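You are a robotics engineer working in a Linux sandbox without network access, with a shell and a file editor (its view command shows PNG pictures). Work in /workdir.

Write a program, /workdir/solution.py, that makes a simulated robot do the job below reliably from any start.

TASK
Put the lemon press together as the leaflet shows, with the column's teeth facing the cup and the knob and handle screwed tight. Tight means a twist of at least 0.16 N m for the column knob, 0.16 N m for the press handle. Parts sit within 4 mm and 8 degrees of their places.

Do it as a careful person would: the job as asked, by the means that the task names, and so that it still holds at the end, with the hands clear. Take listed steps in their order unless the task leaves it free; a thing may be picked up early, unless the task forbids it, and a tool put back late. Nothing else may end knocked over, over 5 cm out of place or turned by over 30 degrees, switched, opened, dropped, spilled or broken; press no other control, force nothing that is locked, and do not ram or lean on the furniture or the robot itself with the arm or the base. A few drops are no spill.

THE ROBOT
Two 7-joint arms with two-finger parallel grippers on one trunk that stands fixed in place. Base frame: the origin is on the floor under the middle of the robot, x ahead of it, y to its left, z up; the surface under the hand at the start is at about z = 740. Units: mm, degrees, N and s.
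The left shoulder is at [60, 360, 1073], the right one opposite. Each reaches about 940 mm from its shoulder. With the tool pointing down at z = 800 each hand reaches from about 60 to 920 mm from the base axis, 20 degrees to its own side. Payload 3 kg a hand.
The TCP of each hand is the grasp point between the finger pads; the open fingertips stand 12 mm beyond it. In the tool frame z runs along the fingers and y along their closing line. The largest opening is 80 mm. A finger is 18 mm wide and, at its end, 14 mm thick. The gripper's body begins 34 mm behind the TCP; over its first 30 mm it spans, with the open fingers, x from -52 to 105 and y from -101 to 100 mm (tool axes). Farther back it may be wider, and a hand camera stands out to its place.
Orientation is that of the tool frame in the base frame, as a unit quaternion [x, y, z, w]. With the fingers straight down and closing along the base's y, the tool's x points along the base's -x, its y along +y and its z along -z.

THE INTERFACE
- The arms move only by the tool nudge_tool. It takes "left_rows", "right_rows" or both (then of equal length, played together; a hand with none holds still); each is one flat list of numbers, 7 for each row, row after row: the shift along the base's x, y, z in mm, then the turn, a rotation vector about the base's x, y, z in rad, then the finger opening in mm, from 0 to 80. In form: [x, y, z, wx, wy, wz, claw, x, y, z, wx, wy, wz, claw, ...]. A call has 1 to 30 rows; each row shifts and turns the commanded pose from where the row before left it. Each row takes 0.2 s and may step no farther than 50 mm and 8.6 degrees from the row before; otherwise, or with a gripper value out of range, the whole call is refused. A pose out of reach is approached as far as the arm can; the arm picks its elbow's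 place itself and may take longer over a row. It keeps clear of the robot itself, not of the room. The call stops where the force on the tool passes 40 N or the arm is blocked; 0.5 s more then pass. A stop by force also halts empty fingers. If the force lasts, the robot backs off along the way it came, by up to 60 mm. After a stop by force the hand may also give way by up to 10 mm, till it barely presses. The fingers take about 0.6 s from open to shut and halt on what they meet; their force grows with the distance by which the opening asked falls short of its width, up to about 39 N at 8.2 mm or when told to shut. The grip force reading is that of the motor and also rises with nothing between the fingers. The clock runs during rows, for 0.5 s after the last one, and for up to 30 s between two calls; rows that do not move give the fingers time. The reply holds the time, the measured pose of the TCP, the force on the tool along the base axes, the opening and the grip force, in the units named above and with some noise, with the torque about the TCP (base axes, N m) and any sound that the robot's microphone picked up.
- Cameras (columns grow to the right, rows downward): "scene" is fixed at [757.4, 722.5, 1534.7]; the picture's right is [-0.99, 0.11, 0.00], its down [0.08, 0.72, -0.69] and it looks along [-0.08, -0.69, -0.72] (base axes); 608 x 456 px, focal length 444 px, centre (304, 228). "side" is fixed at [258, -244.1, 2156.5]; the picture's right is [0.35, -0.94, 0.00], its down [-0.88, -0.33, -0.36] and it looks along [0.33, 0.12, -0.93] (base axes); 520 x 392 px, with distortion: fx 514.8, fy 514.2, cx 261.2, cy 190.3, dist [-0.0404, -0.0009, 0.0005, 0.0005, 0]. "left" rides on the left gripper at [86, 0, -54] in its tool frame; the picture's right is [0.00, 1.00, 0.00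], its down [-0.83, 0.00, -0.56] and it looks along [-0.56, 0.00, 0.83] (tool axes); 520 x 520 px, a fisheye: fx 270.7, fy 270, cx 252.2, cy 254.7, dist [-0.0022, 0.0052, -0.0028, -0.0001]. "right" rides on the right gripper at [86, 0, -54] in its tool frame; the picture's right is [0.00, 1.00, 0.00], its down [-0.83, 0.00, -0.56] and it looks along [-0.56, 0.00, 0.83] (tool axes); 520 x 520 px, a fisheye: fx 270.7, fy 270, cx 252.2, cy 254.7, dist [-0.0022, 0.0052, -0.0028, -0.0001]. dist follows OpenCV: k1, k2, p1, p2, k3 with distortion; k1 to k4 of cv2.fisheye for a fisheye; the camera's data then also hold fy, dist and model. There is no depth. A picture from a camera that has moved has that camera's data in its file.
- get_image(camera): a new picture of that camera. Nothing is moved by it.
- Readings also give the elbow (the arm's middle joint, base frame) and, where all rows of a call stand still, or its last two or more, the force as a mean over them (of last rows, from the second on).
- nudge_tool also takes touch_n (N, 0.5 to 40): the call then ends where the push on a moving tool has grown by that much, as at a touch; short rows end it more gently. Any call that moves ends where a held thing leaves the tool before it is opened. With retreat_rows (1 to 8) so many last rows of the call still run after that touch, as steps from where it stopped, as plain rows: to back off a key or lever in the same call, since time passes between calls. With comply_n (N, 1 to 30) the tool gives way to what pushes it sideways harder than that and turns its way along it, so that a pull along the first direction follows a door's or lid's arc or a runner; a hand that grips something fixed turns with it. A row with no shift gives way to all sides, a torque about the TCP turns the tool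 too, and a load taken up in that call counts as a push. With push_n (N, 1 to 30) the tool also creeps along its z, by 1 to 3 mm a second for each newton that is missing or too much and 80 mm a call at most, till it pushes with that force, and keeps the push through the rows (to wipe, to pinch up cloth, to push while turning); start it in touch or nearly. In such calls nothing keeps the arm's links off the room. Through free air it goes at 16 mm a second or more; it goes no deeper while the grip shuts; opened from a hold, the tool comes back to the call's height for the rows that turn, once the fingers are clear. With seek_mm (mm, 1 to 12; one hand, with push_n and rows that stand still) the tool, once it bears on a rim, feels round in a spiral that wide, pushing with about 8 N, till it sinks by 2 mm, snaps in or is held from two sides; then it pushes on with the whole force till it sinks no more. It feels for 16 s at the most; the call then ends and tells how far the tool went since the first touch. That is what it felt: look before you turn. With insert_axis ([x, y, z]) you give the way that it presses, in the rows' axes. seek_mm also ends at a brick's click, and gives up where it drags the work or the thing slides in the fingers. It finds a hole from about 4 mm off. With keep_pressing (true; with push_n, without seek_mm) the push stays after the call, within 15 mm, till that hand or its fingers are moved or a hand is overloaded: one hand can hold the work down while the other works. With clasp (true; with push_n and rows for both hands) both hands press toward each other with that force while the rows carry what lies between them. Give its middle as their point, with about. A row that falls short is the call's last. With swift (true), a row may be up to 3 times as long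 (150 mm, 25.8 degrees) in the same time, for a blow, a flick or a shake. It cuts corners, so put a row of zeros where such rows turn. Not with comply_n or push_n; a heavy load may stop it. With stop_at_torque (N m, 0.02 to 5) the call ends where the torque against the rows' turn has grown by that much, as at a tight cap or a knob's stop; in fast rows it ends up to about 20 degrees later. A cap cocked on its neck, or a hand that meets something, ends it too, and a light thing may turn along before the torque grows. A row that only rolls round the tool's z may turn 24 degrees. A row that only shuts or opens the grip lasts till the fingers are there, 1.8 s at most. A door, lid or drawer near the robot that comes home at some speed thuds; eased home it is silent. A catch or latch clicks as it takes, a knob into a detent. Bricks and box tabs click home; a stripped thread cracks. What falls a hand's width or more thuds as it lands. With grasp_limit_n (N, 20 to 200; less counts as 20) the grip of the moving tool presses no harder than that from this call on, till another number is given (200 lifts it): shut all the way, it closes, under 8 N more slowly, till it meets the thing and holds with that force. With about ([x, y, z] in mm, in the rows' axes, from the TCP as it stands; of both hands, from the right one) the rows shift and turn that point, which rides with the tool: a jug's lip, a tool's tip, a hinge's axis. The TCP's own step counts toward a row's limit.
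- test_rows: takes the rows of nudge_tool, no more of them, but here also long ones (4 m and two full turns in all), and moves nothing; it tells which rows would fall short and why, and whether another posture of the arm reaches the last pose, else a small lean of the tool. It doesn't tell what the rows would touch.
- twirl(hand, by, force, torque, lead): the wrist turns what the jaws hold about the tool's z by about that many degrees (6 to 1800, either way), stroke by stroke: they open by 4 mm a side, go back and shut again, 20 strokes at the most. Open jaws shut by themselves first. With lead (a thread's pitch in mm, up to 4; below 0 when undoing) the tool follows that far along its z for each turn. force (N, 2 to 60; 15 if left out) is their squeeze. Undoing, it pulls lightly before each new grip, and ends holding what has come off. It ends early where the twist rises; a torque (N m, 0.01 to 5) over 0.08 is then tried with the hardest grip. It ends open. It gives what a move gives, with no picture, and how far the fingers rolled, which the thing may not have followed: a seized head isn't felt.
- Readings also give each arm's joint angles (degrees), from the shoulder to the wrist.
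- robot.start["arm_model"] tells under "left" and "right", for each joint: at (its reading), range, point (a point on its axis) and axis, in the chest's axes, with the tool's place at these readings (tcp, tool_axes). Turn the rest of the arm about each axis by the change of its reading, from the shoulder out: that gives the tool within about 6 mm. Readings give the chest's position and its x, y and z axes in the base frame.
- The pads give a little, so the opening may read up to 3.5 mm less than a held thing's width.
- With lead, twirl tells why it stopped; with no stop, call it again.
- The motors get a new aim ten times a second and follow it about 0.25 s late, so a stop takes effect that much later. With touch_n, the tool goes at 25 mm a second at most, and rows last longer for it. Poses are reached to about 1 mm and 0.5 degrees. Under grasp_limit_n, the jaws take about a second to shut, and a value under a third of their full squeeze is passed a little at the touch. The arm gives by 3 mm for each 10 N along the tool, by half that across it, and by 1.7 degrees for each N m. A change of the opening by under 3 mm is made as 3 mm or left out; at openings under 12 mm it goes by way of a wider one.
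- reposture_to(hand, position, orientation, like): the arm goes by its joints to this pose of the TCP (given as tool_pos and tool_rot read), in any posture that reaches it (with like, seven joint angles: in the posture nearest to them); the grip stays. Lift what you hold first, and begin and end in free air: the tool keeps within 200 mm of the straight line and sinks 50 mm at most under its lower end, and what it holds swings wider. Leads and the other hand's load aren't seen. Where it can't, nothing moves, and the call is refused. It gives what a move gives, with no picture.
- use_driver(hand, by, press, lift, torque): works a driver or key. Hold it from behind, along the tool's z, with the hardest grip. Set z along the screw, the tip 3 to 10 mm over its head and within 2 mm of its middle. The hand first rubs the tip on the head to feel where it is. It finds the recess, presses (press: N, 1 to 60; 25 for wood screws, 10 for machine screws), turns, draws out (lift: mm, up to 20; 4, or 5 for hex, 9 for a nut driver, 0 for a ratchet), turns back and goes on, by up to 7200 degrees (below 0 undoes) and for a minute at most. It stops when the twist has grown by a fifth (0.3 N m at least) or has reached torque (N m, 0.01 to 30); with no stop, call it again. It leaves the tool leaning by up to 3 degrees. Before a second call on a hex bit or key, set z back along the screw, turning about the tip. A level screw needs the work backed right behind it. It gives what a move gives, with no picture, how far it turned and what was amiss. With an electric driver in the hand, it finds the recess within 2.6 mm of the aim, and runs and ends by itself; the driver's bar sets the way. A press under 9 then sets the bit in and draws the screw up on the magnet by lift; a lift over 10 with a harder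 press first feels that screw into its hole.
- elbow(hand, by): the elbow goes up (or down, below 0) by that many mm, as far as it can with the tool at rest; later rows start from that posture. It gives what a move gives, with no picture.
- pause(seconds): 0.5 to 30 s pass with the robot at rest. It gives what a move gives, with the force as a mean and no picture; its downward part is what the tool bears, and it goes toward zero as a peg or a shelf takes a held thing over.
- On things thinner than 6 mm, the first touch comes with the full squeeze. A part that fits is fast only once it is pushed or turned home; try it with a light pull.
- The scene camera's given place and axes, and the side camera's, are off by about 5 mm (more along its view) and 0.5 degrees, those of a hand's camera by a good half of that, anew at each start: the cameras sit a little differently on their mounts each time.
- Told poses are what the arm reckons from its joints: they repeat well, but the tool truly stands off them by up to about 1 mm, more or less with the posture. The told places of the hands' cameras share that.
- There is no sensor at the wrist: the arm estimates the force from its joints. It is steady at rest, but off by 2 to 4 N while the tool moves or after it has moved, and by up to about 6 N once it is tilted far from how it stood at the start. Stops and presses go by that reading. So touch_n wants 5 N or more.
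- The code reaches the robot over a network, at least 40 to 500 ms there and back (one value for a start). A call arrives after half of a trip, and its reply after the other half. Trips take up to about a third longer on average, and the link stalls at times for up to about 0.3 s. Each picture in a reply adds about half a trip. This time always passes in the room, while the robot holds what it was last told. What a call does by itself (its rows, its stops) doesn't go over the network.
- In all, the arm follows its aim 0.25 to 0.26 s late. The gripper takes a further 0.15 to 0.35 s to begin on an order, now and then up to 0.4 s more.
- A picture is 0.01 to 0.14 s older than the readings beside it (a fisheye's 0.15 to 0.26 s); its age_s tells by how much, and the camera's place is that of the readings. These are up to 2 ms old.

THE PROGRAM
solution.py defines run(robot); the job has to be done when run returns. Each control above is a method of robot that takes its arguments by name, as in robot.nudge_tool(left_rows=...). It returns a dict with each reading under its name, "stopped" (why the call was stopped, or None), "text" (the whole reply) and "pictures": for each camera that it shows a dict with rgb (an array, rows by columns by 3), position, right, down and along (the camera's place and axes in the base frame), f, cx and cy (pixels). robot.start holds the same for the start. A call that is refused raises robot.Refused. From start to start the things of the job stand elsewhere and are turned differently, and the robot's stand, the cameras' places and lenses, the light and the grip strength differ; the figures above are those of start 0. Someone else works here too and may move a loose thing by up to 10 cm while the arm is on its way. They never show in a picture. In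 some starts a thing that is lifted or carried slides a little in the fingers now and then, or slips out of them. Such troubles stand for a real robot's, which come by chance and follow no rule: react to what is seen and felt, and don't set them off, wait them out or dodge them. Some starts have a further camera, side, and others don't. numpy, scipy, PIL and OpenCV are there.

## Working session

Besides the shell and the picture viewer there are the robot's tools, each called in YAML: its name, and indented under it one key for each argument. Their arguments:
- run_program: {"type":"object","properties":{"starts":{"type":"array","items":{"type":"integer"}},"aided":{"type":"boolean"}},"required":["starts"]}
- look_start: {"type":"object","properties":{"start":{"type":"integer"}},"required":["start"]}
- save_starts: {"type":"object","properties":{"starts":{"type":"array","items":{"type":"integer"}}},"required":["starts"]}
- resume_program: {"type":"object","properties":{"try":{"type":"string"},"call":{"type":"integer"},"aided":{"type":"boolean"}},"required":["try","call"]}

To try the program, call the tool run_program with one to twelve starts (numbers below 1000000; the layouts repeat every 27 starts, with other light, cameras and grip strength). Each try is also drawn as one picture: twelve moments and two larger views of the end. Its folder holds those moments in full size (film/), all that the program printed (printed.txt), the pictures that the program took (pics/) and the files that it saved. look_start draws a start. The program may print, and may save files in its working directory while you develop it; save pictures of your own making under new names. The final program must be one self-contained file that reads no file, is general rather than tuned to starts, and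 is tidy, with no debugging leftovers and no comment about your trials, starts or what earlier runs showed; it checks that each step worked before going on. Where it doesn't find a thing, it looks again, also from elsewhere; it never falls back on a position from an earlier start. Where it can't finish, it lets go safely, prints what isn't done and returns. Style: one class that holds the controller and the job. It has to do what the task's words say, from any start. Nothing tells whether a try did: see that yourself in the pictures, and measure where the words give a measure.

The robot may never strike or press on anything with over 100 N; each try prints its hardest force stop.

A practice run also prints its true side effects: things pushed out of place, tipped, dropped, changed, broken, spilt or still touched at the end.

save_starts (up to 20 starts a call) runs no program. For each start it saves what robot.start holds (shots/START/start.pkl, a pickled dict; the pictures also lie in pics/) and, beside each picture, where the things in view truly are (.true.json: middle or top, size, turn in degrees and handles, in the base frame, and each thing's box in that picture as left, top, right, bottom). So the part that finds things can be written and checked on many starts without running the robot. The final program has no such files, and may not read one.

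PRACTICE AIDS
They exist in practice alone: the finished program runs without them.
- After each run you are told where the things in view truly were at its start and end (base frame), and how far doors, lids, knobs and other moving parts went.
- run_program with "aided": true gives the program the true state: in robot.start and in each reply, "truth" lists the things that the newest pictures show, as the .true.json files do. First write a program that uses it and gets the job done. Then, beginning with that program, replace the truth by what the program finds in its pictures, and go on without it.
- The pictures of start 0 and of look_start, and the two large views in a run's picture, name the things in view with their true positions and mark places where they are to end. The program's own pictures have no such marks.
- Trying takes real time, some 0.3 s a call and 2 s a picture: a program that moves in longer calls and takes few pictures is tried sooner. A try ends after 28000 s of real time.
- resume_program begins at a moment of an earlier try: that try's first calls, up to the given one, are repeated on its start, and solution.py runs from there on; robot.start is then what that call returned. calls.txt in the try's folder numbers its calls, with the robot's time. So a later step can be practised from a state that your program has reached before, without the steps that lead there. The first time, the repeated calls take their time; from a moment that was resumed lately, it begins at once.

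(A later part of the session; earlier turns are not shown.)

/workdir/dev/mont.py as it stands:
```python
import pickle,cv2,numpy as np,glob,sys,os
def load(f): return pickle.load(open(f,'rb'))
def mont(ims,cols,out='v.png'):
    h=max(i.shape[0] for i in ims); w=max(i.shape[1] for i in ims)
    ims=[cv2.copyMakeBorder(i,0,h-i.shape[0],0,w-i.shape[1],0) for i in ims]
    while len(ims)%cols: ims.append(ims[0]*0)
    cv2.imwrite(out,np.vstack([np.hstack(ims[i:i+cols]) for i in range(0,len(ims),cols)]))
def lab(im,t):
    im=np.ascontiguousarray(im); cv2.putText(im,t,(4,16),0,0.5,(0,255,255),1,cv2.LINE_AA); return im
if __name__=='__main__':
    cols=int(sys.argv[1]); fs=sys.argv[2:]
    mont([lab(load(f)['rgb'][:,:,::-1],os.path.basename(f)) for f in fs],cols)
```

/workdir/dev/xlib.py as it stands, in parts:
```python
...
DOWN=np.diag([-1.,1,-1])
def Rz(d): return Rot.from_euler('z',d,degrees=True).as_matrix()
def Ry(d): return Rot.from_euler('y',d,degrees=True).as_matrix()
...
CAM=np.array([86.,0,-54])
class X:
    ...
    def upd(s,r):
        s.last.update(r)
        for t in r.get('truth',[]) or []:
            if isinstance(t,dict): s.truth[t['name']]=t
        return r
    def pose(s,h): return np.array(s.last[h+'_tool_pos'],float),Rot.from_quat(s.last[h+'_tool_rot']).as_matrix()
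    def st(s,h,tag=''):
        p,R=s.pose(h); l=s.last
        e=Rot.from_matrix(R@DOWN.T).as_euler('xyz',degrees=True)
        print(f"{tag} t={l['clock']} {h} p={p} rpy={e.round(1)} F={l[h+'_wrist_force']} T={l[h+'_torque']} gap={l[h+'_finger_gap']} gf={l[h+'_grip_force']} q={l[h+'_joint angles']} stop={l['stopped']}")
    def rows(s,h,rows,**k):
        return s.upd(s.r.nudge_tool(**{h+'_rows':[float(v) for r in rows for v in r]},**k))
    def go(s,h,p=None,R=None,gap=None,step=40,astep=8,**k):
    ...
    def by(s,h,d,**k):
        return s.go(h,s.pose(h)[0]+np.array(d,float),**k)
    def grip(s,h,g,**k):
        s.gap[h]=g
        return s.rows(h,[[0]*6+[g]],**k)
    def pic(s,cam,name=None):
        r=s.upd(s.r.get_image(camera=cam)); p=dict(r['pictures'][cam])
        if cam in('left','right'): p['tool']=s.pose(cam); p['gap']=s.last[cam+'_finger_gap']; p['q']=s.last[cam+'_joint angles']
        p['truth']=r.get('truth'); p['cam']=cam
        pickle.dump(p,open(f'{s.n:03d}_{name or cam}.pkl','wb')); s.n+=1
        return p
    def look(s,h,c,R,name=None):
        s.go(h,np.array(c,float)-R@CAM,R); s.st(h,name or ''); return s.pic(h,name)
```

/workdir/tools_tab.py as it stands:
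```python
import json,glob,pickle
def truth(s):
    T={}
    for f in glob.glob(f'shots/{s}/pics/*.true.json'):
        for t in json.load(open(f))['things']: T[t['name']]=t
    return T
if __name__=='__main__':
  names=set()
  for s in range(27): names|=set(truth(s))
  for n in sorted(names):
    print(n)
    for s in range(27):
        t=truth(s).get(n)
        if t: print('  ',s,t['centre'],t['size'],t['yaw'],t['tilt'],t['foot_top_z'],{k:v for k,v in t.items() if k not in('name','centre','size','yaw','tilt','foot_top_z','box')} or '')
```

View /workdir/v2.png

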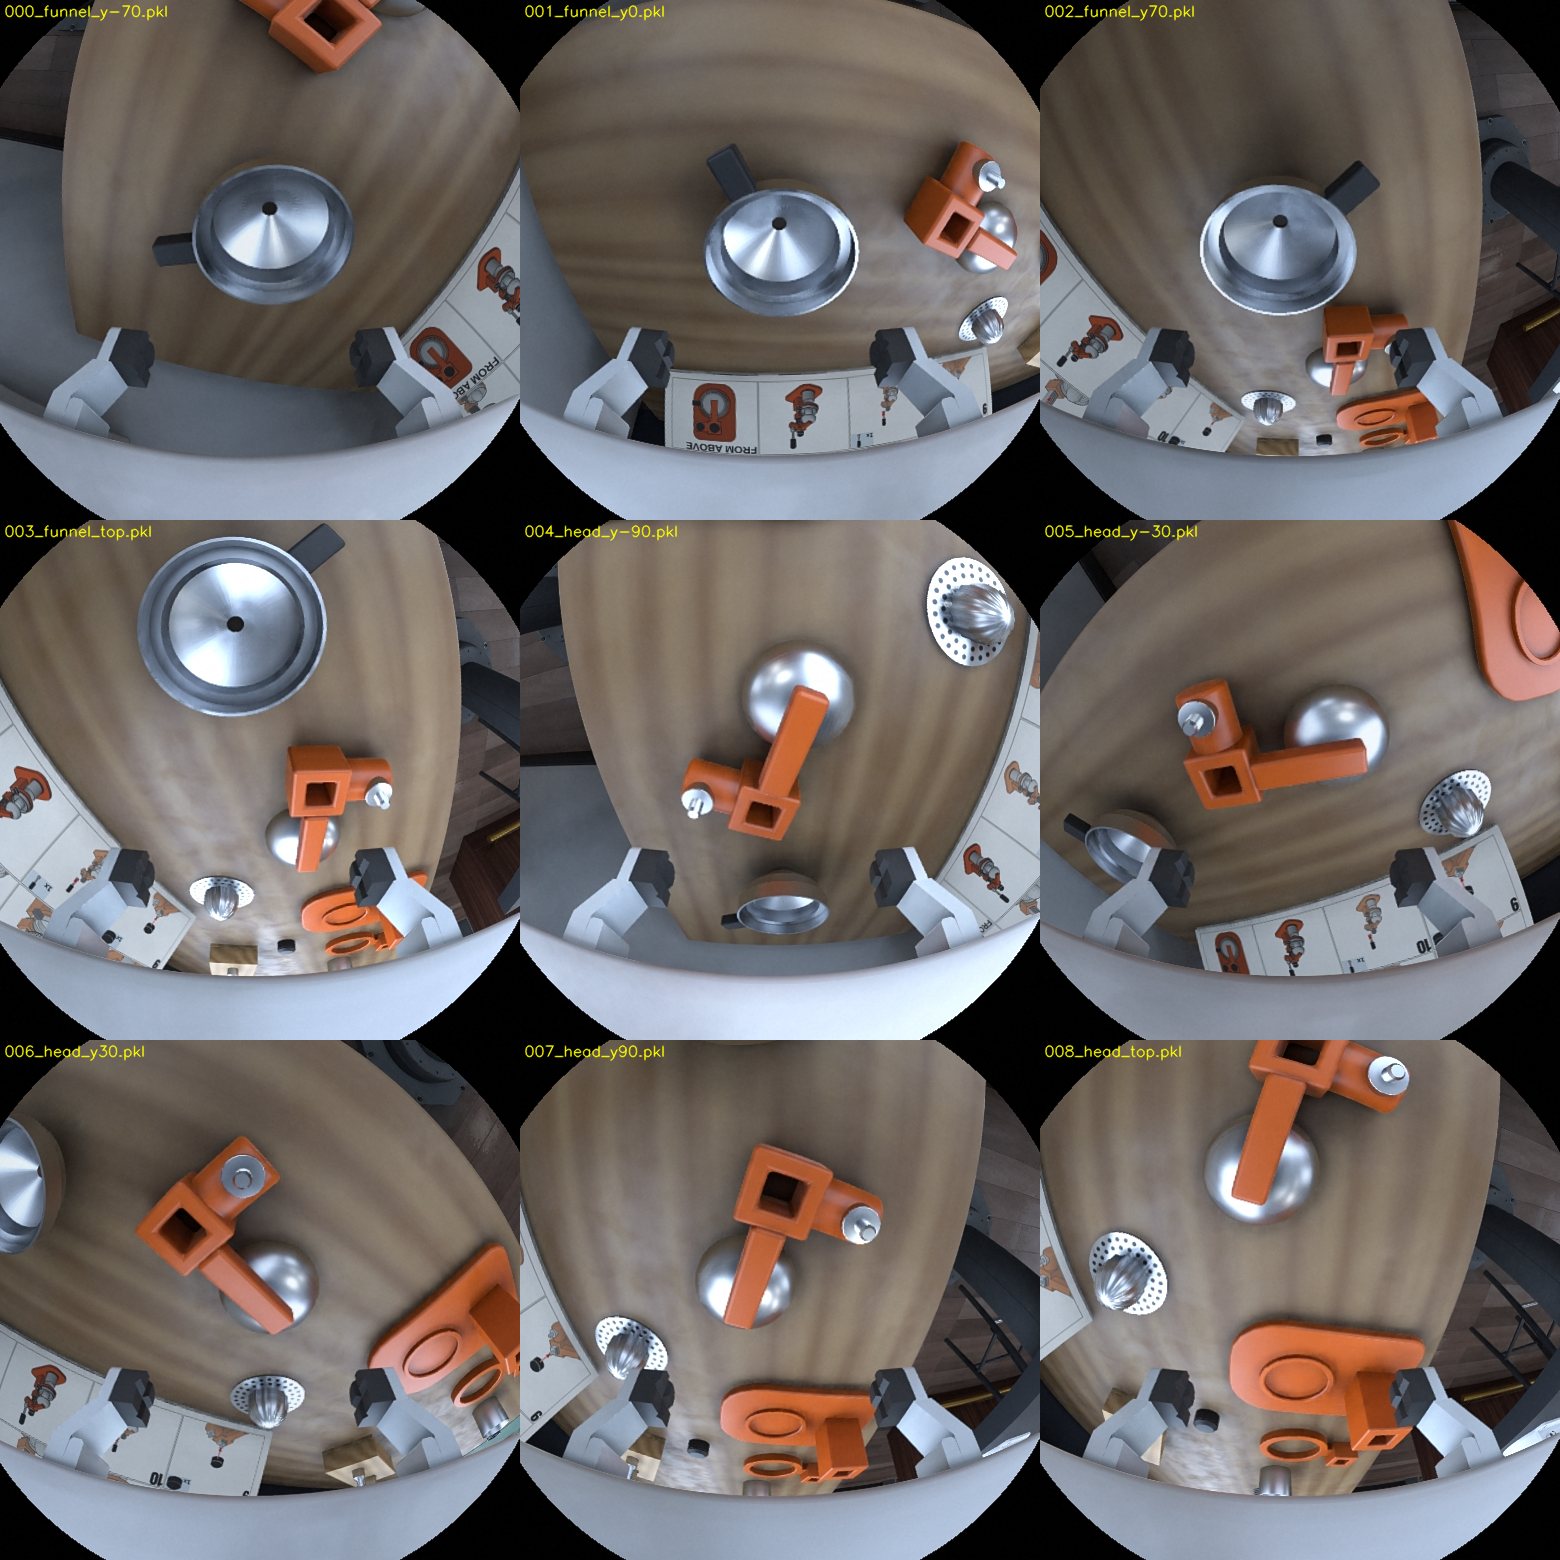

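View /workdir/v.png

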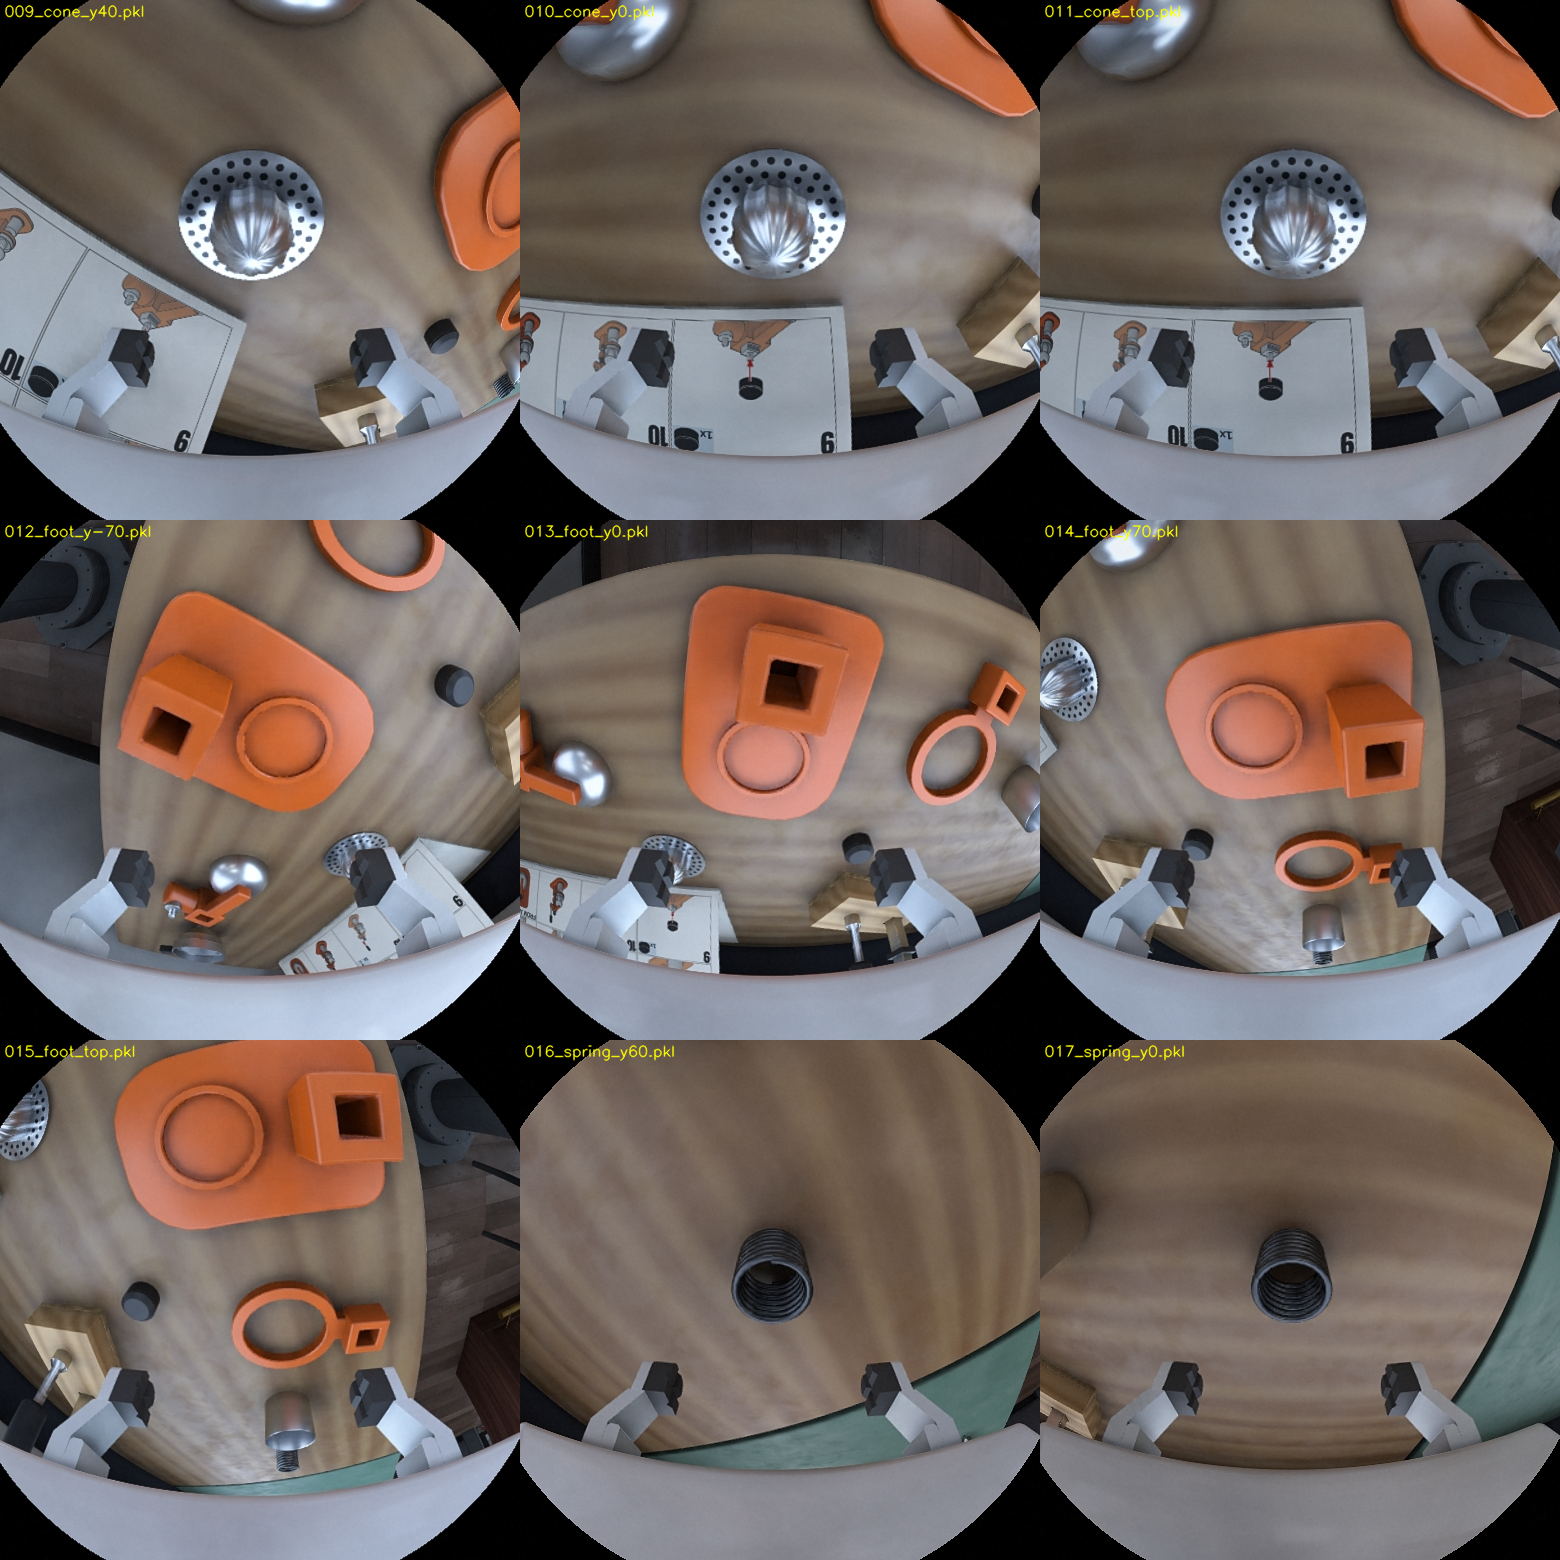

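```bash
cd /workdir; cat > dev/e3.py <<'E'
def run(robot):
    x=X(robot); T=x.truth
    # gripper shape: right camera looks at left gripper
    x.go('left',[600,60,1000],DOWN)
    x.go('right',[600,-190,950],Rz(90)@Ry(-56)@DOWN) ; x.st('right'); x.pic('right','grip_side')
    x.go('left',None,Rz(-90)@DOWN); x.st('left'); x.pic('right','grip_front')
    x.go('left',None,Rz(-45)@DOWN); x.st('left'); x.pic('right','grip_45')
    x.go('left',None,Rz(0)@DOWN)
    x.go('left',None,Rz(90)@DOWN); x.st('left'); x.pic('right','grip_back')
    x.grip('left',0); x.pic('right','grip_back0'); x.pic('left','closed')
    x.grip('left',30); x.pic('left','g30')
    x.grip('left',80)
    x.go('left',[600,300,1050],DOWN)
    x.go('right',[500,-400,1050],DOWN)
    c=np.array(T['toothed column']['centre']); hd=np.array(T['press handle']['centre'])
    for name,cp,yaw,tilt in (('col_a',c+[-130,0,190],0,0),('col_b',c+[-140,0,100],0,-25),('col_c',c+[-140,0,20],0,-45),('col_d',c+[-50,130,100],-70,-25),('col_e',c+[-50,130,20],-70,-45)):
        x.go('left',[*x.pose('left')[0][:2],1050])
        R=Rz(yaw)@Ry(tilt)@DOWN
        p=cp-R@CAM
        x.go('left',[p[0],p[1],1050],R)
        x.look('left',cp,R,name)
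    x.go('left',[*x.pose('left')[0][:2],1050])
    for name,cp,yaw,tilt in (('han_a',hd+[-130,0,140],0,0),('han_b',hd+[-130,0,30],0,-35)):
        x.go('left',[*x.pose('left')[0][:2],1050])
        R=Rz(yaw)@Ry(tilt)@DOWN
        p=cp-R@CAM
        x.go('left',[p[0],p[1],1050],R)
        x.look('left',cp,R,name)
    x.go('left',[*x.pose('left')[0][:2],1050])
E
cat dev/xlib.py dev/e3.py > solution.py
```

```text
(no output)
```

run_program:
  starts: [4]
  aided: true

```text
start 4: the program ran to its end; ended at 65 s after 48 calls; force stops 0; side effects: none; picture: runs/006_start4/film.png
truly, at the start (base frame, mm): press foot middle [690.0, 76.0, 776.0], turned -27.0 degrees; juice cup middle [701.0, 474.0, 766.0], turned 77.0 degrees; toothed column middle [772.0, 346.0, 847.0], turned -12.0 degrees; ring arm middle [626.0, 312.0, 753.0], turned 92.0 degrees; juice funnel middle [678.0, -299.0, 764.0], turned 152.0 degrees; strainer cone middle [883.0, 117.0, 758.0], turned -36.0 degrees; return spring middle [866.0, 346.0, 758.0], turned 80.0 degrees; press head middle [745.0, -109.0, 763.0], turned 109.0 degrees; column knob middle [610.0, -147.0, 750.0], turned -120.0 degrees; press handle middle [756.0, 273.0, 833.0], turned -102.0 degrees; drying block middle [765.0, 312.0, 764.0], turned -102.0 degrees
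truly, at the end (base frame, mm): press foot middle [690.0, 76.0, 776.0], turned -27.0 degrees; juice cup middle [701.0, 474.0, 766.0], turned 77.0 degrees; toothed column middle [772.0, 346.0, 847.0], turned -12.0 degrees; ring arm middle [626.0, 312.0, 753.0], turned 92.0 degrees; juice funnel middle [678.0, -299.0, 764.0], turned 152.0 degrees; strainer cone middle [883.0, 117.0, 758.0], turned -36.0 degrees; return spring middle [866.0, 346.0, 758.0], turned 80.0 degrees; press head middle [745.0, -109.0, 763.0], turned 109.0 degrees; column knob middle [610.0, -147.0, 750.0], turned -120.0 degrees; press handle middle [756.0, 273.0, 833.0], turned -102.0 degrees; drying block middle [765.0, 312.0, 764.0], turned -102.0 degrees
 t=5.1 right p=[ 599.1 -190.7  949. ] rpy=[ -0.1 -56.1  90.1] F=[0.2, -1.8, -0.3] T=[0.42, 0.09, -0.01] gap=79.9 gf=0.1 q=[11.8, 15.9, -8.6, 123.9, 70.6, 64.4, -134.2] stop=None
 t=8.4 left p=[ 600.   60. 1000.] rpy=[  0.1   0.2 -90.3] F=[0.6, -1.3, 1.0] T=[0.02, 0.07, 0.08] gap=79.9 gf=0.0 q=[8.3, 17.1, 22.5, 108.2, -8.0, 56.2, -55.9] stop=None
 t=10.4 left p=[600.2  59.8 999.7] rpy=[ -0.2  -0.3 -44.6] F=[-0.3, -0.2, 1.0] T=[-0.14, 0.14, 0.05] gap=79.9 gf=0.0 q=[13.1, 16.5, 17.1, 108.5, -5.5, 55.6, -11.9] stop=None
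 t=15.6 left p=[ 600.4   59.9 1000. ] rpy=[ 0.1  0.2 90. ] F=[0.1, -0.9, 1.7] T=[0.05, 0.09, -0.14] gap=79.9 gf=0.0 q=[27.2, 15.9, 2.0, 108.2, -0.4, 55.9, 119.3] stop=None
col_a t=30.9 left p=[727.8 346.1 982.8] rpy=[-0.1 -0.2  0.3] F=[0.2, 0.3, 1.3] T=[-0.05, 0.15, -0.05] gap=79.9 gf=0.0 q=[7.8, 25.6, -7.6, 96.6, 4.0, 57.8, -0.9] stop=None
col_b t=34.8 left p=[732.6 345.4 934.4] rpy=[  0.1 -25.   -0. ] F=[0.0, -0.6, 2.0] T=[-0.04, 0.32, 0.12] gap=79.9 gf=0.0 q=[7.3, 23.3, -5.8, 117.8, 4.8, 14.2, -1.9] stop=None
col_c t=39.3 left p=[731.6 345.6 889.1] rpy=[  0.3 -45.2  -0.1] F=[-0.2, 0.3, 2.9] T=[0.15, 0.47, 0.11] gap=79.9 gf=0.0 q=[3.9, 32.5, -2.2, 124.9, 2.4, -22.6, 0.0] stop=None
col_d t=45.2 left p=[756.6 381.9 934.2] rpy=[ -0.3 -25.  -69.9] F=[1.2, 0.9, 2.3] T=[0.11, 0.18, -0.17] gap=79.9 gf=0.0 q=[-31.8, 35.8, 30.0, 97.0, 10.3, 46.1, -84.2] stop=None
col_e t=50.4 left p=[756.1 383.7 890.3] rpy=[ -0.  -45.  -70.2] F=[1.0, 0.3, 3.1] T=[0.09, 0.15, -0.17] gap=79.9 gf=0.0 q=[-40.4, 44.0, 36.6, 98.3, 30.7, 42.5, -106.3] stop=None
han_a t=58.0 left p=[712.  272.2 919.1] rpy=[-0.3 -0.1  0.2] F=[-0.8, -0.9, 1.3] T=[0.04, -0.23, -0.01] gap=79.9 gf=0.1 q=[-8.4, 29.9, 18.0, 101.5, -11.1, 50.3, 14.7] stop=None
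han_b t=62.9 left p=[728.  272.3 868.3] rpy=[  0.1 -35.2  -0.4] F=[-1.0, -0.5, 1.4] T=[0.2, 0.2, -0.15] gap=79.9 gf=0.0 q=[15.4, 33.3, -14.4, 117.3, -43.2, -6.8, 49.9] stop=None
```

```bash
cd /workdir; python3 dev/mont.py 3 runs/006_start4/00[0-5]*.pkl; cp v.png v2.png; python3 dev/mont.py 3 runs/006_start4/0{07,08,09,10,11,13}*.pkl runs/005_start0/0{20,22,23}*.pkl
```

```text
(no output)
```

View /workdir/v2.png

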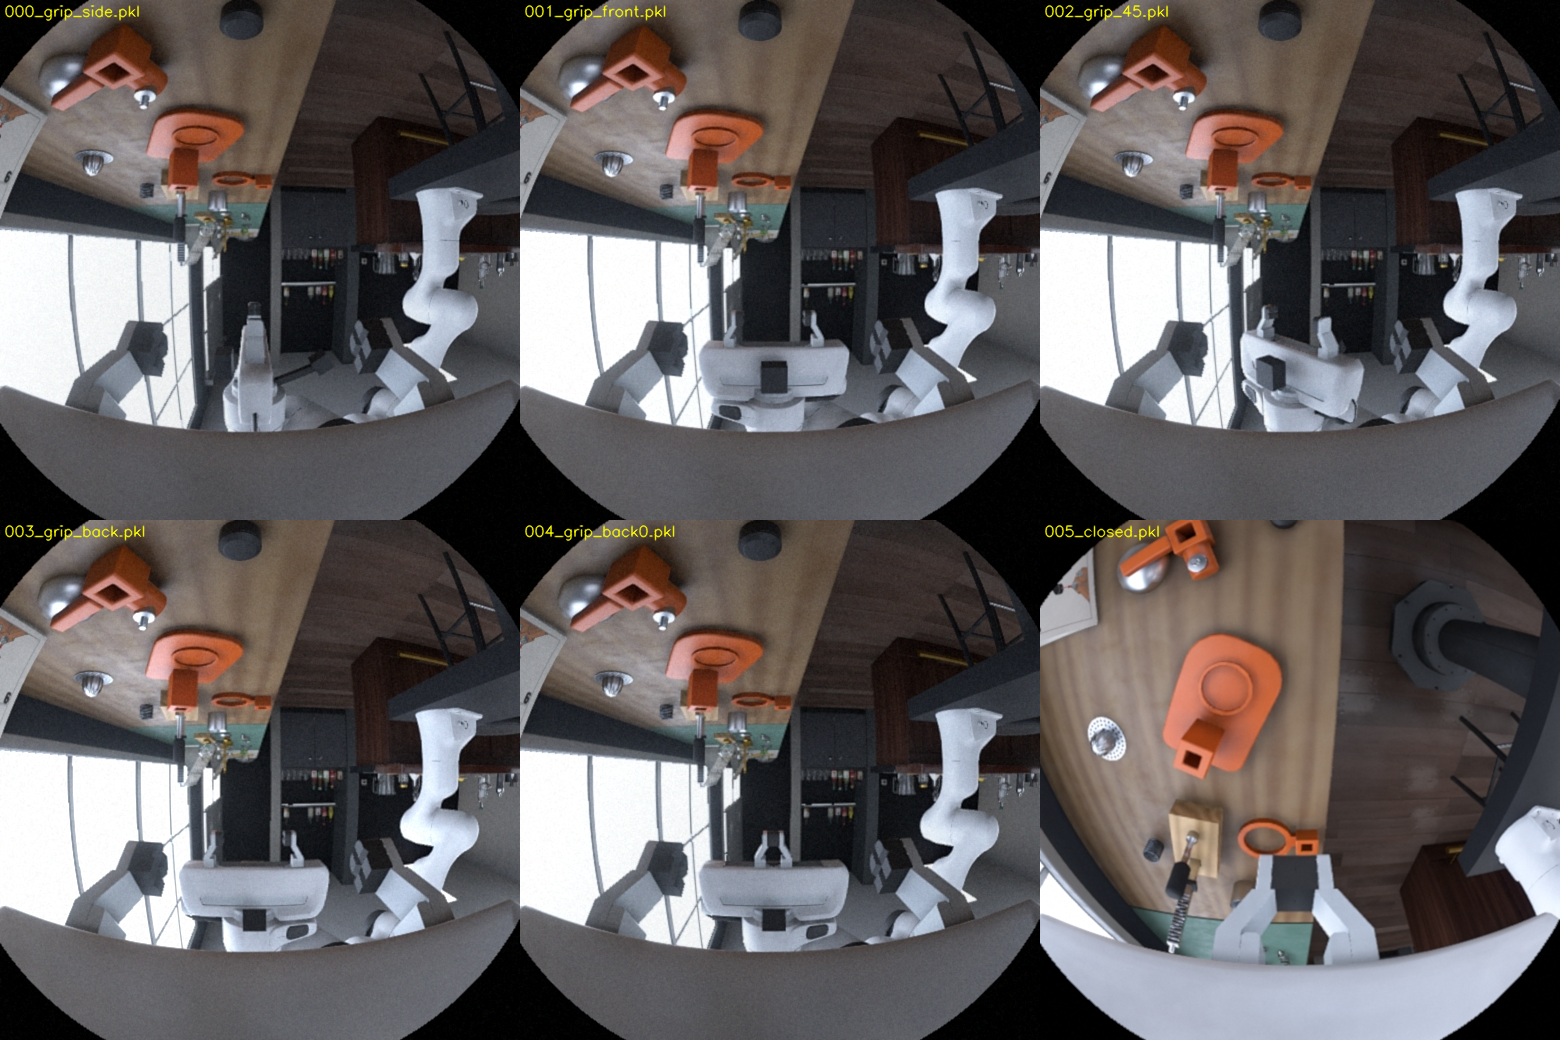

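View /workdir/v.png

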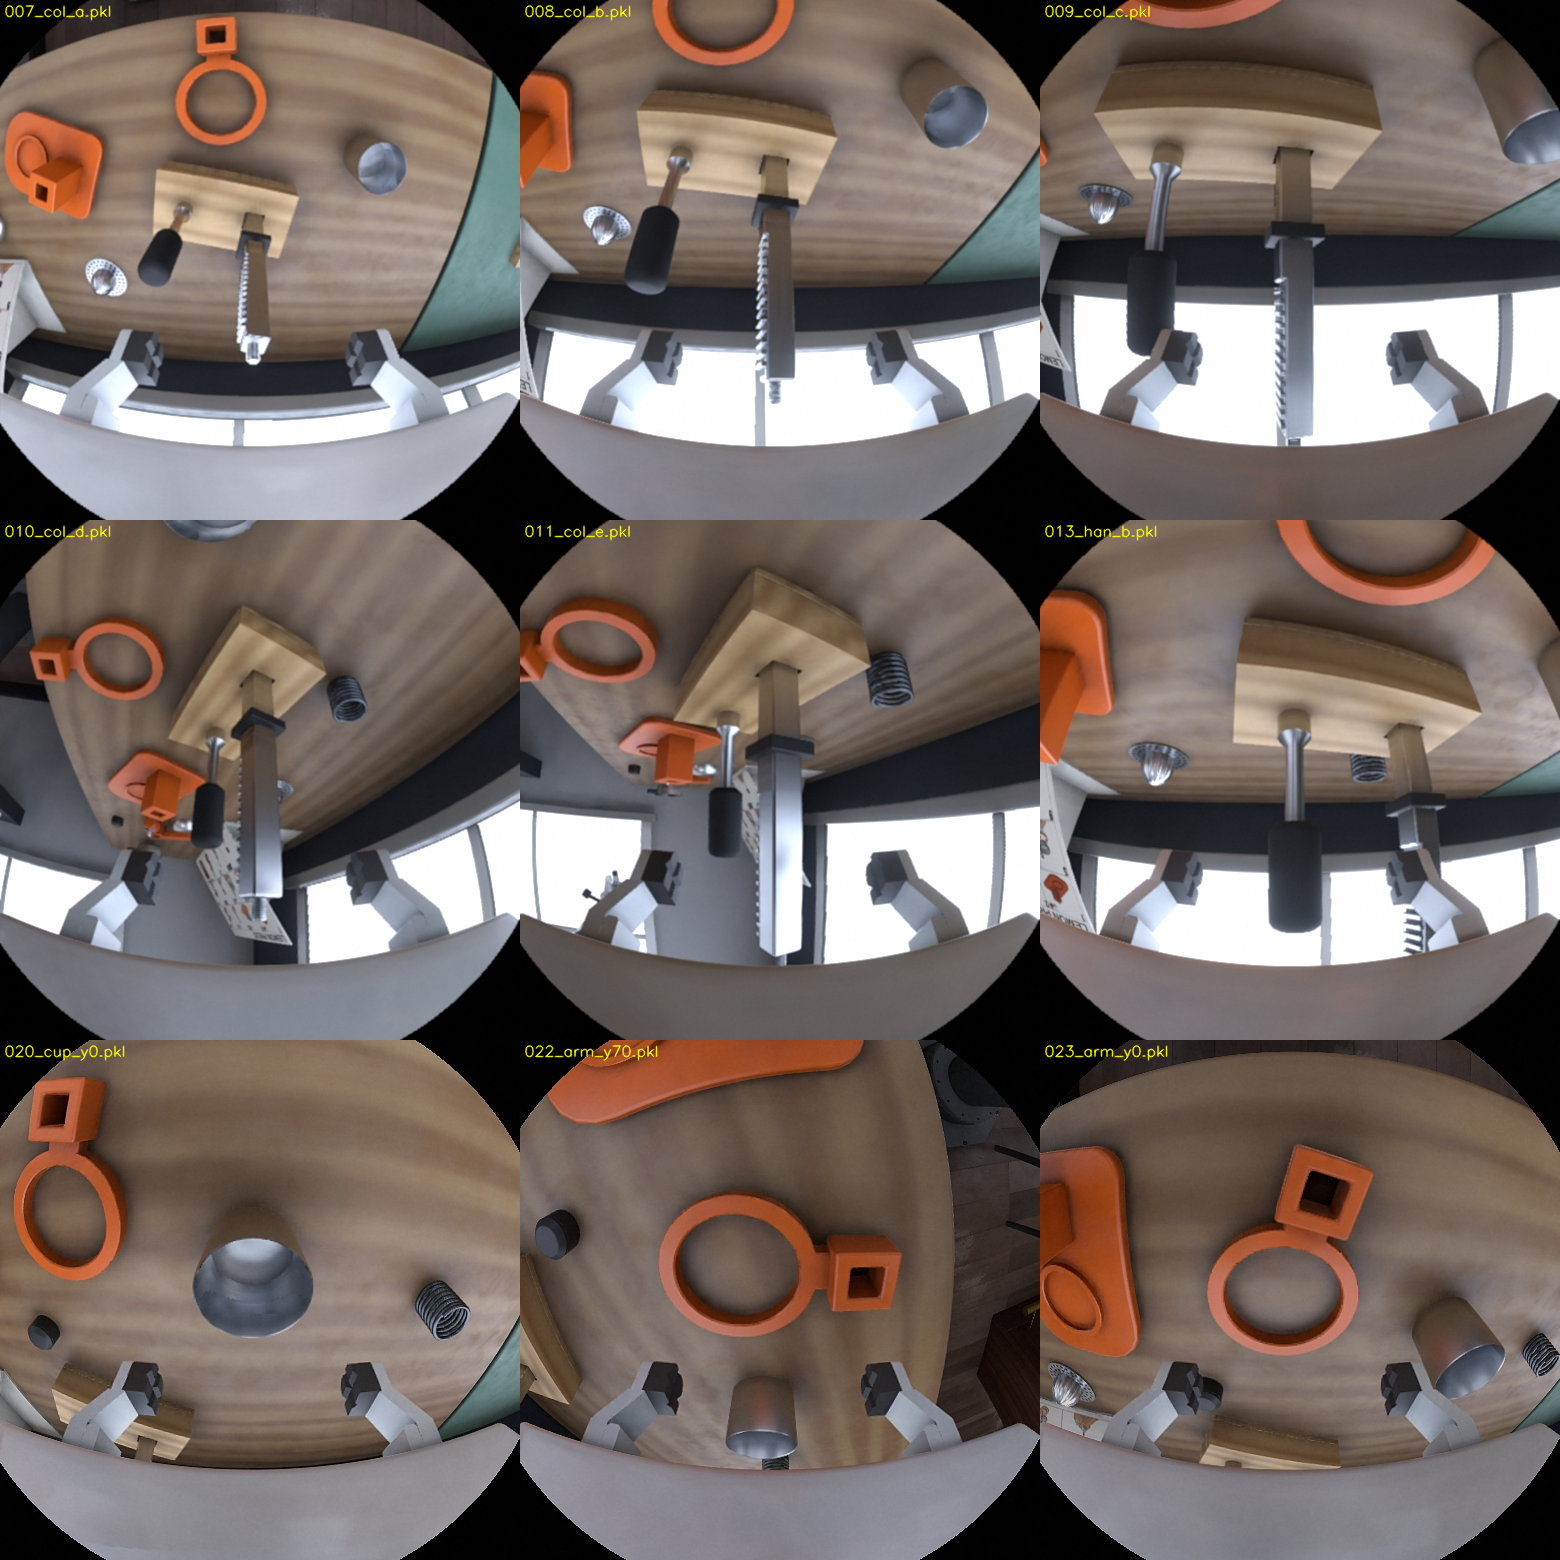

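```bash
cd /workdir; cat > dev/geo.py <<'E'
import numpy as np, cv2, pickle, glob, sys
from scipy.spatial.transform import Rotation as Rot
sys.path.insert(0,'/workdir/dev'); sys.path.insert(0,'/workdir')
from mont import *
def Rz(d): return Rot.from_euler('z',d,degrees=True).as_matrix()
def proj(p,P):
    M=np.array([p['right'],p['down'],p['along']]); c=(P-p['position'])@M.T
    r=np.hypot(c[...,0],c[...,1])+1e-9; th=np.arctan2(r,c[...,2]); k=p['dist']; t2=th*th
    d=th*(1+t2*(k[0]+t2*(k[1]+t2*(k[2]+t2*k[3]))))/r
    return np.stack([p['f']*c[...,0]*d+p['cx'],p['fy']*c[...,1]*d+p['cy']],-1)
def rect(p,o,ex,ey,w,h,s=4,grid=10):
    u,v=np.meshgrid((np.arange(w*s)+.5)/s-w/2,h/2-(np.arange(h*s)+.5)/s)
    P=np.array(o,float)+u[...,None]*ex+v[...,None]*ey
    q=proj(p,P).astype(np.float32)
    im=cv2.remap(np.ascontiguousarray(p['rgb'][:,:,::-1]),q[...,0],q[...,1],cv2.INTER_CUBIC)
    ov=im.copy()
    for g in range(-200,201,grid):
        col=(0,255,255) if g==0 else (0,255,0) if g%50==0 else (255,255,255)
        cv2.line(ov,(int((g+w/2)*s),0),(int((g+w/2)*s),h*s),col,1); cv2.line(ov,(0,int((h/2-g)*s)),(w*s,int((h/2-g)*s)),col,1)
    return cv2.addWeighted(im,.75,ov,.25,0)
def top(p,t,z,w,h,s=4):
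    R=Rz(t['yaw']); return rect(p,[*t['centre'][:2],z],R[:,0],R[:,1],w,h,s)
def L(run,n): return load(glob.glob(f'/workdir/runs/{run}*/{n:03d}_*.pkl')[0])
E
python3 -c "
import sys; sys.path.insert(0,'dev')
from geo import *
from tools_tab import truth
T=truth(0)
f=T['press foot'];a=T['ring arm'];h=T['press head']
ims=[top(L('005',15),f,752,130,180),top(L('005',13),f,812,130,180),top(L('005',25),a,752,130,180),top(L('005',23),a,766,130,180),top(L('005',7),h,780,130,180),top(L('005',3),T['juice funnel'],788,130,180)]
mont(ims,3)
"
```

```text
(no output)
```

View /workdir/v.png

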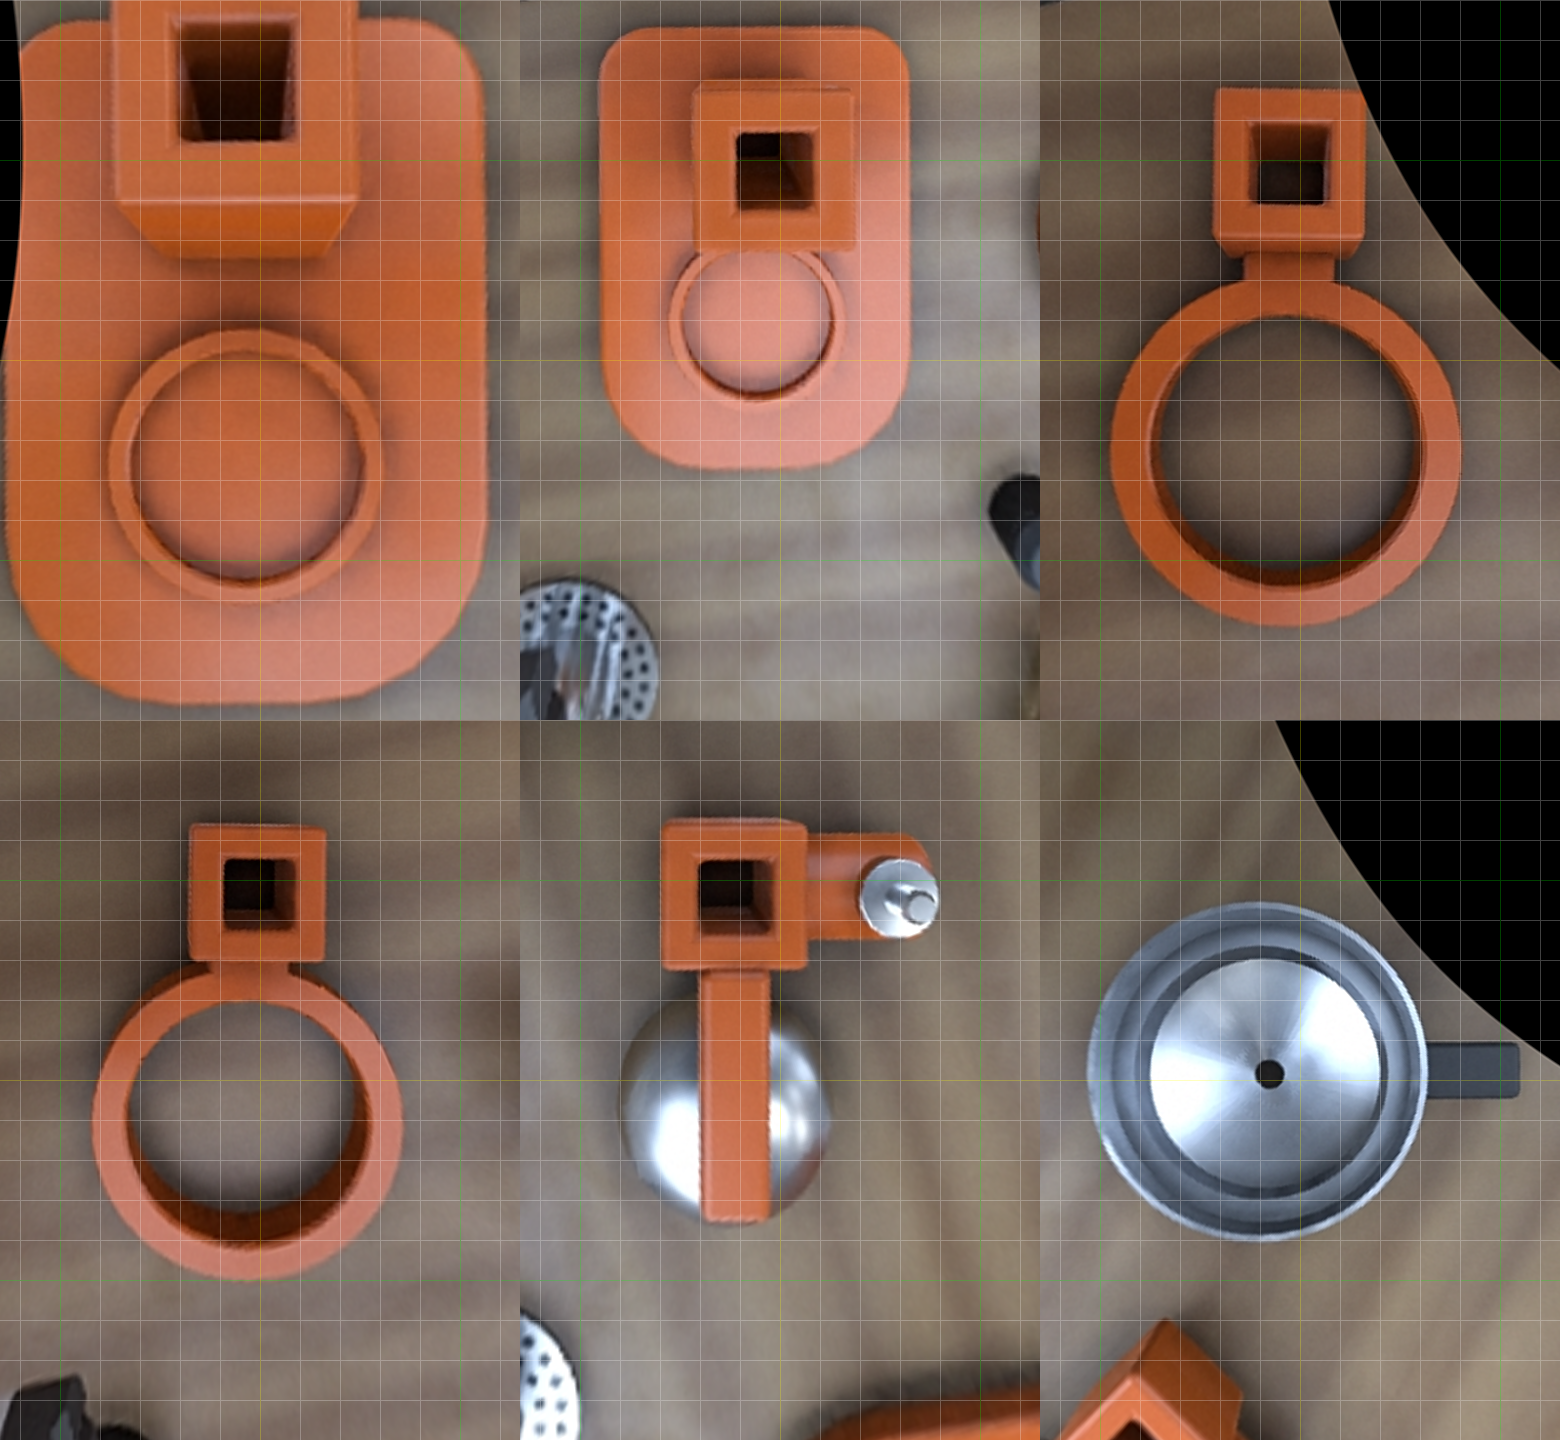

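```bash
cd /workdir; cat > dev/e4.py <<'E'
def run(robot):
    x=X(robot); T=x.truth; h='left'
    t0=time.time()
    r=robot.test_rows(left_rows=[100,-100,-100,0,0,0,80, 300,0,0,0,0,0,80, -300,0,0,0,0,2.5,80, 0,0,0,0,0,-3.0,80, 0,0,0,0,0,-3.0,80])
    print({k:v for k,v in r.items()})
    print(robot.test_rows(left_rows=[10,-100,-100,0,0,0,80])['text'])
    f=T['press foot']; c=np.array(f['centre']); Rf=Rz(f['yaw']); post=c+Rf@[0,45,0]; post[2]=797
    R=Rz(f['yaw']+180-0)@DOWN
    x.go(h,post+[0,0,200],R); x.st(h)
    x.go(h,post+[0,0,60],R); x.st(h,f'aim {post}')
    for i in range(3): x.rows(h,[[0,0,0,0,0,0,80]]); x.st(h,'zero')
    for i in range(5): x.rows(h,[[0.3,0,0,0,0,0,80]]); x.st(h,'+.3x')
    for i in range(3): x.rows(h,[[0,-0.3,0,0,0,0.003,80]]); x.st(h,'-.3y')
    for i in range(3): x.go(h,post+[0,0,60],R); x.st(h,'corr')
    x.upd(robot.pause(seconds=1)); x.st(h,'pause')
    x.go(h,post,R,step=10); x.st(h,'down')
    print(x.grip(h,0)['text'])
    x.pic(h,'held0')
    x.by(h,[0,0,30],step=5); x.upd(robot.pause(seconds=1)); x.st(h,'lift')
    p=x.pic(h,'held'); print(x.truth['press foot'])
    x.go(h,[640,60,x.pose(h)[0][2]],Rz(-70)@x.pose(h)[1],step=10,astep=4); x.st(h,'moved')
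    p=x.pic(h,'held'); print(x.truth['press foot'])
    print(x.by(h,[0,0,-35],step=3,touch_n=8)['text']); x.st(h,'set')
    print(x.grip(h,80)['text']); x.by(h,[0,0,150]); x.pic(h); print(x.truth['press foot'])
    print('real',time.time()-t0)
E
cat dev/xlib.py dev/e4.py > solution.py
```

```text
(no output)
```

run_program:
  starts: [14]
  aided: true

```text
start 14: the program ran to its end; ended at 51 s after 31 calls; force stops 0; side effects: none; picture: runs/007_start14/film.png
truly, at the start (base frame, mm): press foot middle [736.0, 68.0, 776.0], turned -90.0 degrees; juice cup middle [814.0, 487.0, 766.0], turned 170.0 degrees; toothed column middle [859.0, 368.0, 847.0], turned 35.0 degrees; ring arm middle [685.0, 313.0, 753.0], turned -82.0 degrees; juice funnel middle [688.0, -341.0, 764.0], turned -148.0 degrees; strainer cone middle [900.0, 184.0, 758.0], turned -177.0 degrees; return spring middle [755.0, 196.0, 758.0], turned 34.0 degrees; press head middle [693.0, -138.0, 763.0], turned 123.0 degrees; column knob middle [811.0, -267.0, 750.0], turned -94.0 degrees; press handle middle [903.0, 306.0, 833.0], turned -55.0 degrees; press leaflet middle [970.0, -158.0, 873.0], turned -90.0 degrees; drying block middle [879.0, 339.0, 764.0], turned -55.0 degrees
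truly, at the end (base frame, mm): press foot middle [625.0, 102.0, 776.0], turned -160.0 degrees; juice cup middle [814.0, 487.0, 766.0], turned 170.0 degrees; toothed column middle [859.0, 368.0, 847.0], turned 35.0 degrees; ring arm middle [685.0, 313.0, 753.0], turned -82.0 degrees; juice funnel middle [688.0, -341.0, 764.0], turned -148.0 degrees; strainer cone middle [900.0, 184.0, 758.0], turned -177.0 degrees; return spring middle [755.0, 196.0, 758.0], turned 34.0 degrees; press head middle [693.0, -138.0, 763.0], turned 123.0 degrees; column knob middle [811.0, -267.0, 750.0], turned -94.0 degrees; press handle middle [903.0, 306.0, 833.0], turned -55.0 degrees; press leaflet middle [970.0, -158.0, 873.0], turned -90.0 degrees; drying block middle [879.0, 339.0, 764.0], turned -55.0 degrees
 0.15] gap=40.8 gf=22.3 q=[16.3, 37.7, 11.9, 102.9, -11.2, 40.9, 54.5] stop=None
{'name': 'press foot', 'centre': [625.0, 102.0, 802.0], 'size': [120.0, 170.0, 72.0], 'yaw': -160.0, 'tilt': 3, 'foot_top_z': [761.0, 843.0]}
clock: 46.1
left_tool_pos: [640.5, 59.7, 799.6]
left_tool_rot: [-0.176, 0.984, 0.005, 0.001]
left_wrist_force: [-1.0, -0.4, -17.1]
left_torque: [-0.27, -0.34, 0.08]
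left_finger_gap: 40.2
left_grip_force: 21.8
left_joint angles: [17.3, 40.8, 10.8, 102.1, -12.2, 38.6, 55.4]
left_elbow: [310.9, 265.9, 1259.0]
right_tool_pos: [646.3, -204.1, 1059.6]
right_tool_rot: [0.0, 1.0, 0.0, 0.0]
right_wrist_force: [2.5, -2.3, -0.3]
right_torque: [0.26, 0.22, -0.01]
right_finger_gap: 79.9
right_grip_force: 0.1
right_joint angles: [10.7, 10.6, 4.5, 106.6, -0.9, 62.8, 15.6]
right_elbow: [195.0, -327.9, 1367.9]
left joints allow a turn about the tool's z of: [290.0, -100.0]
chest position: [0.2, 0.0, 1073.0]
chest axes: [[1.0, 0.0, -0.0003], [0.0, 1.0, -0.0001], [0.0003, 0.0001, 1.0]]
stopped in row 12 (left hand): the force on the tool changed by as much as was asked; the commanded pose now lies on the row's line, as far along as the tool got
set t=46.1 left p=[640.5  59.7 799.6] rpy=[ 0.5 -0.2 20.3] F=[-1.0, -0.4, -17.1] T=[-0.27, -0.34, 0.08] gap=40.2 gf=21.8 q=[17.3, 40.8, 10.8, 102.1, -12.2, 38.6, 55.4] stop=stopped in row 12 (left hand): the force on the tool changed by as much as was asked; the commanded pose now lies on the row's line, as far along as the tool got
clock: 47.8
left_tool_pos: [640.0, 60.4, 799.8]
left_tool_rot: [-0.175, 0.985, 0.001, 0.0]
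left_wrist_force: [0.1, -1.2, -0.9]
left_mean force: [-0.67, -0.76, -3.89]
left_torque: [0.27, 0.07, 0.02]
left_finger_gap: 79.9
left_grip_force: 0.1
left_joint angles: [16.9, 40.7, 11.1, 102.4, -11.9, 38.1, 55.0]
left_elbow: [310.9, 267.0, 1260.1]
right_tool_pos: [645.9, -204.3, 1059.8]
right_tool_rot: [0.0, 1.0, 0.0, 0.001]
right_wrist_force: [1.6, -2.6, 0.1]
right_mean force: [1.77, -2.33, -0.01]
right_torque: [0.29, 0.15, 0.0]
right_finger_gap: 79.9
right_grip_force: 0.0
right_joint angles: [10.7, 10.6, 4.4, 106.6, -0.9, 62.8, 15.6]
right_elbow: [194.9, -328.0, 1369.2]
left joints allow a turn about the tool's z of: [290.0, -100.0]
chest position: [-0.1, -0.1, 1073.0]
chest axes: [[1.0, 0.0, 0.0], [0.0, 1.0, 0.0], [0.0, 0.0, 1.0]]
{'name': 'press foot', 'centre': [625.0, 102.0, 776.0], 'size': [120.0, 170.0, 72.0], 'yaw': -160.0, 'tilt': 0, 'foot_top_z': [740.0, 812.0]}
real 17.842381477355957
```

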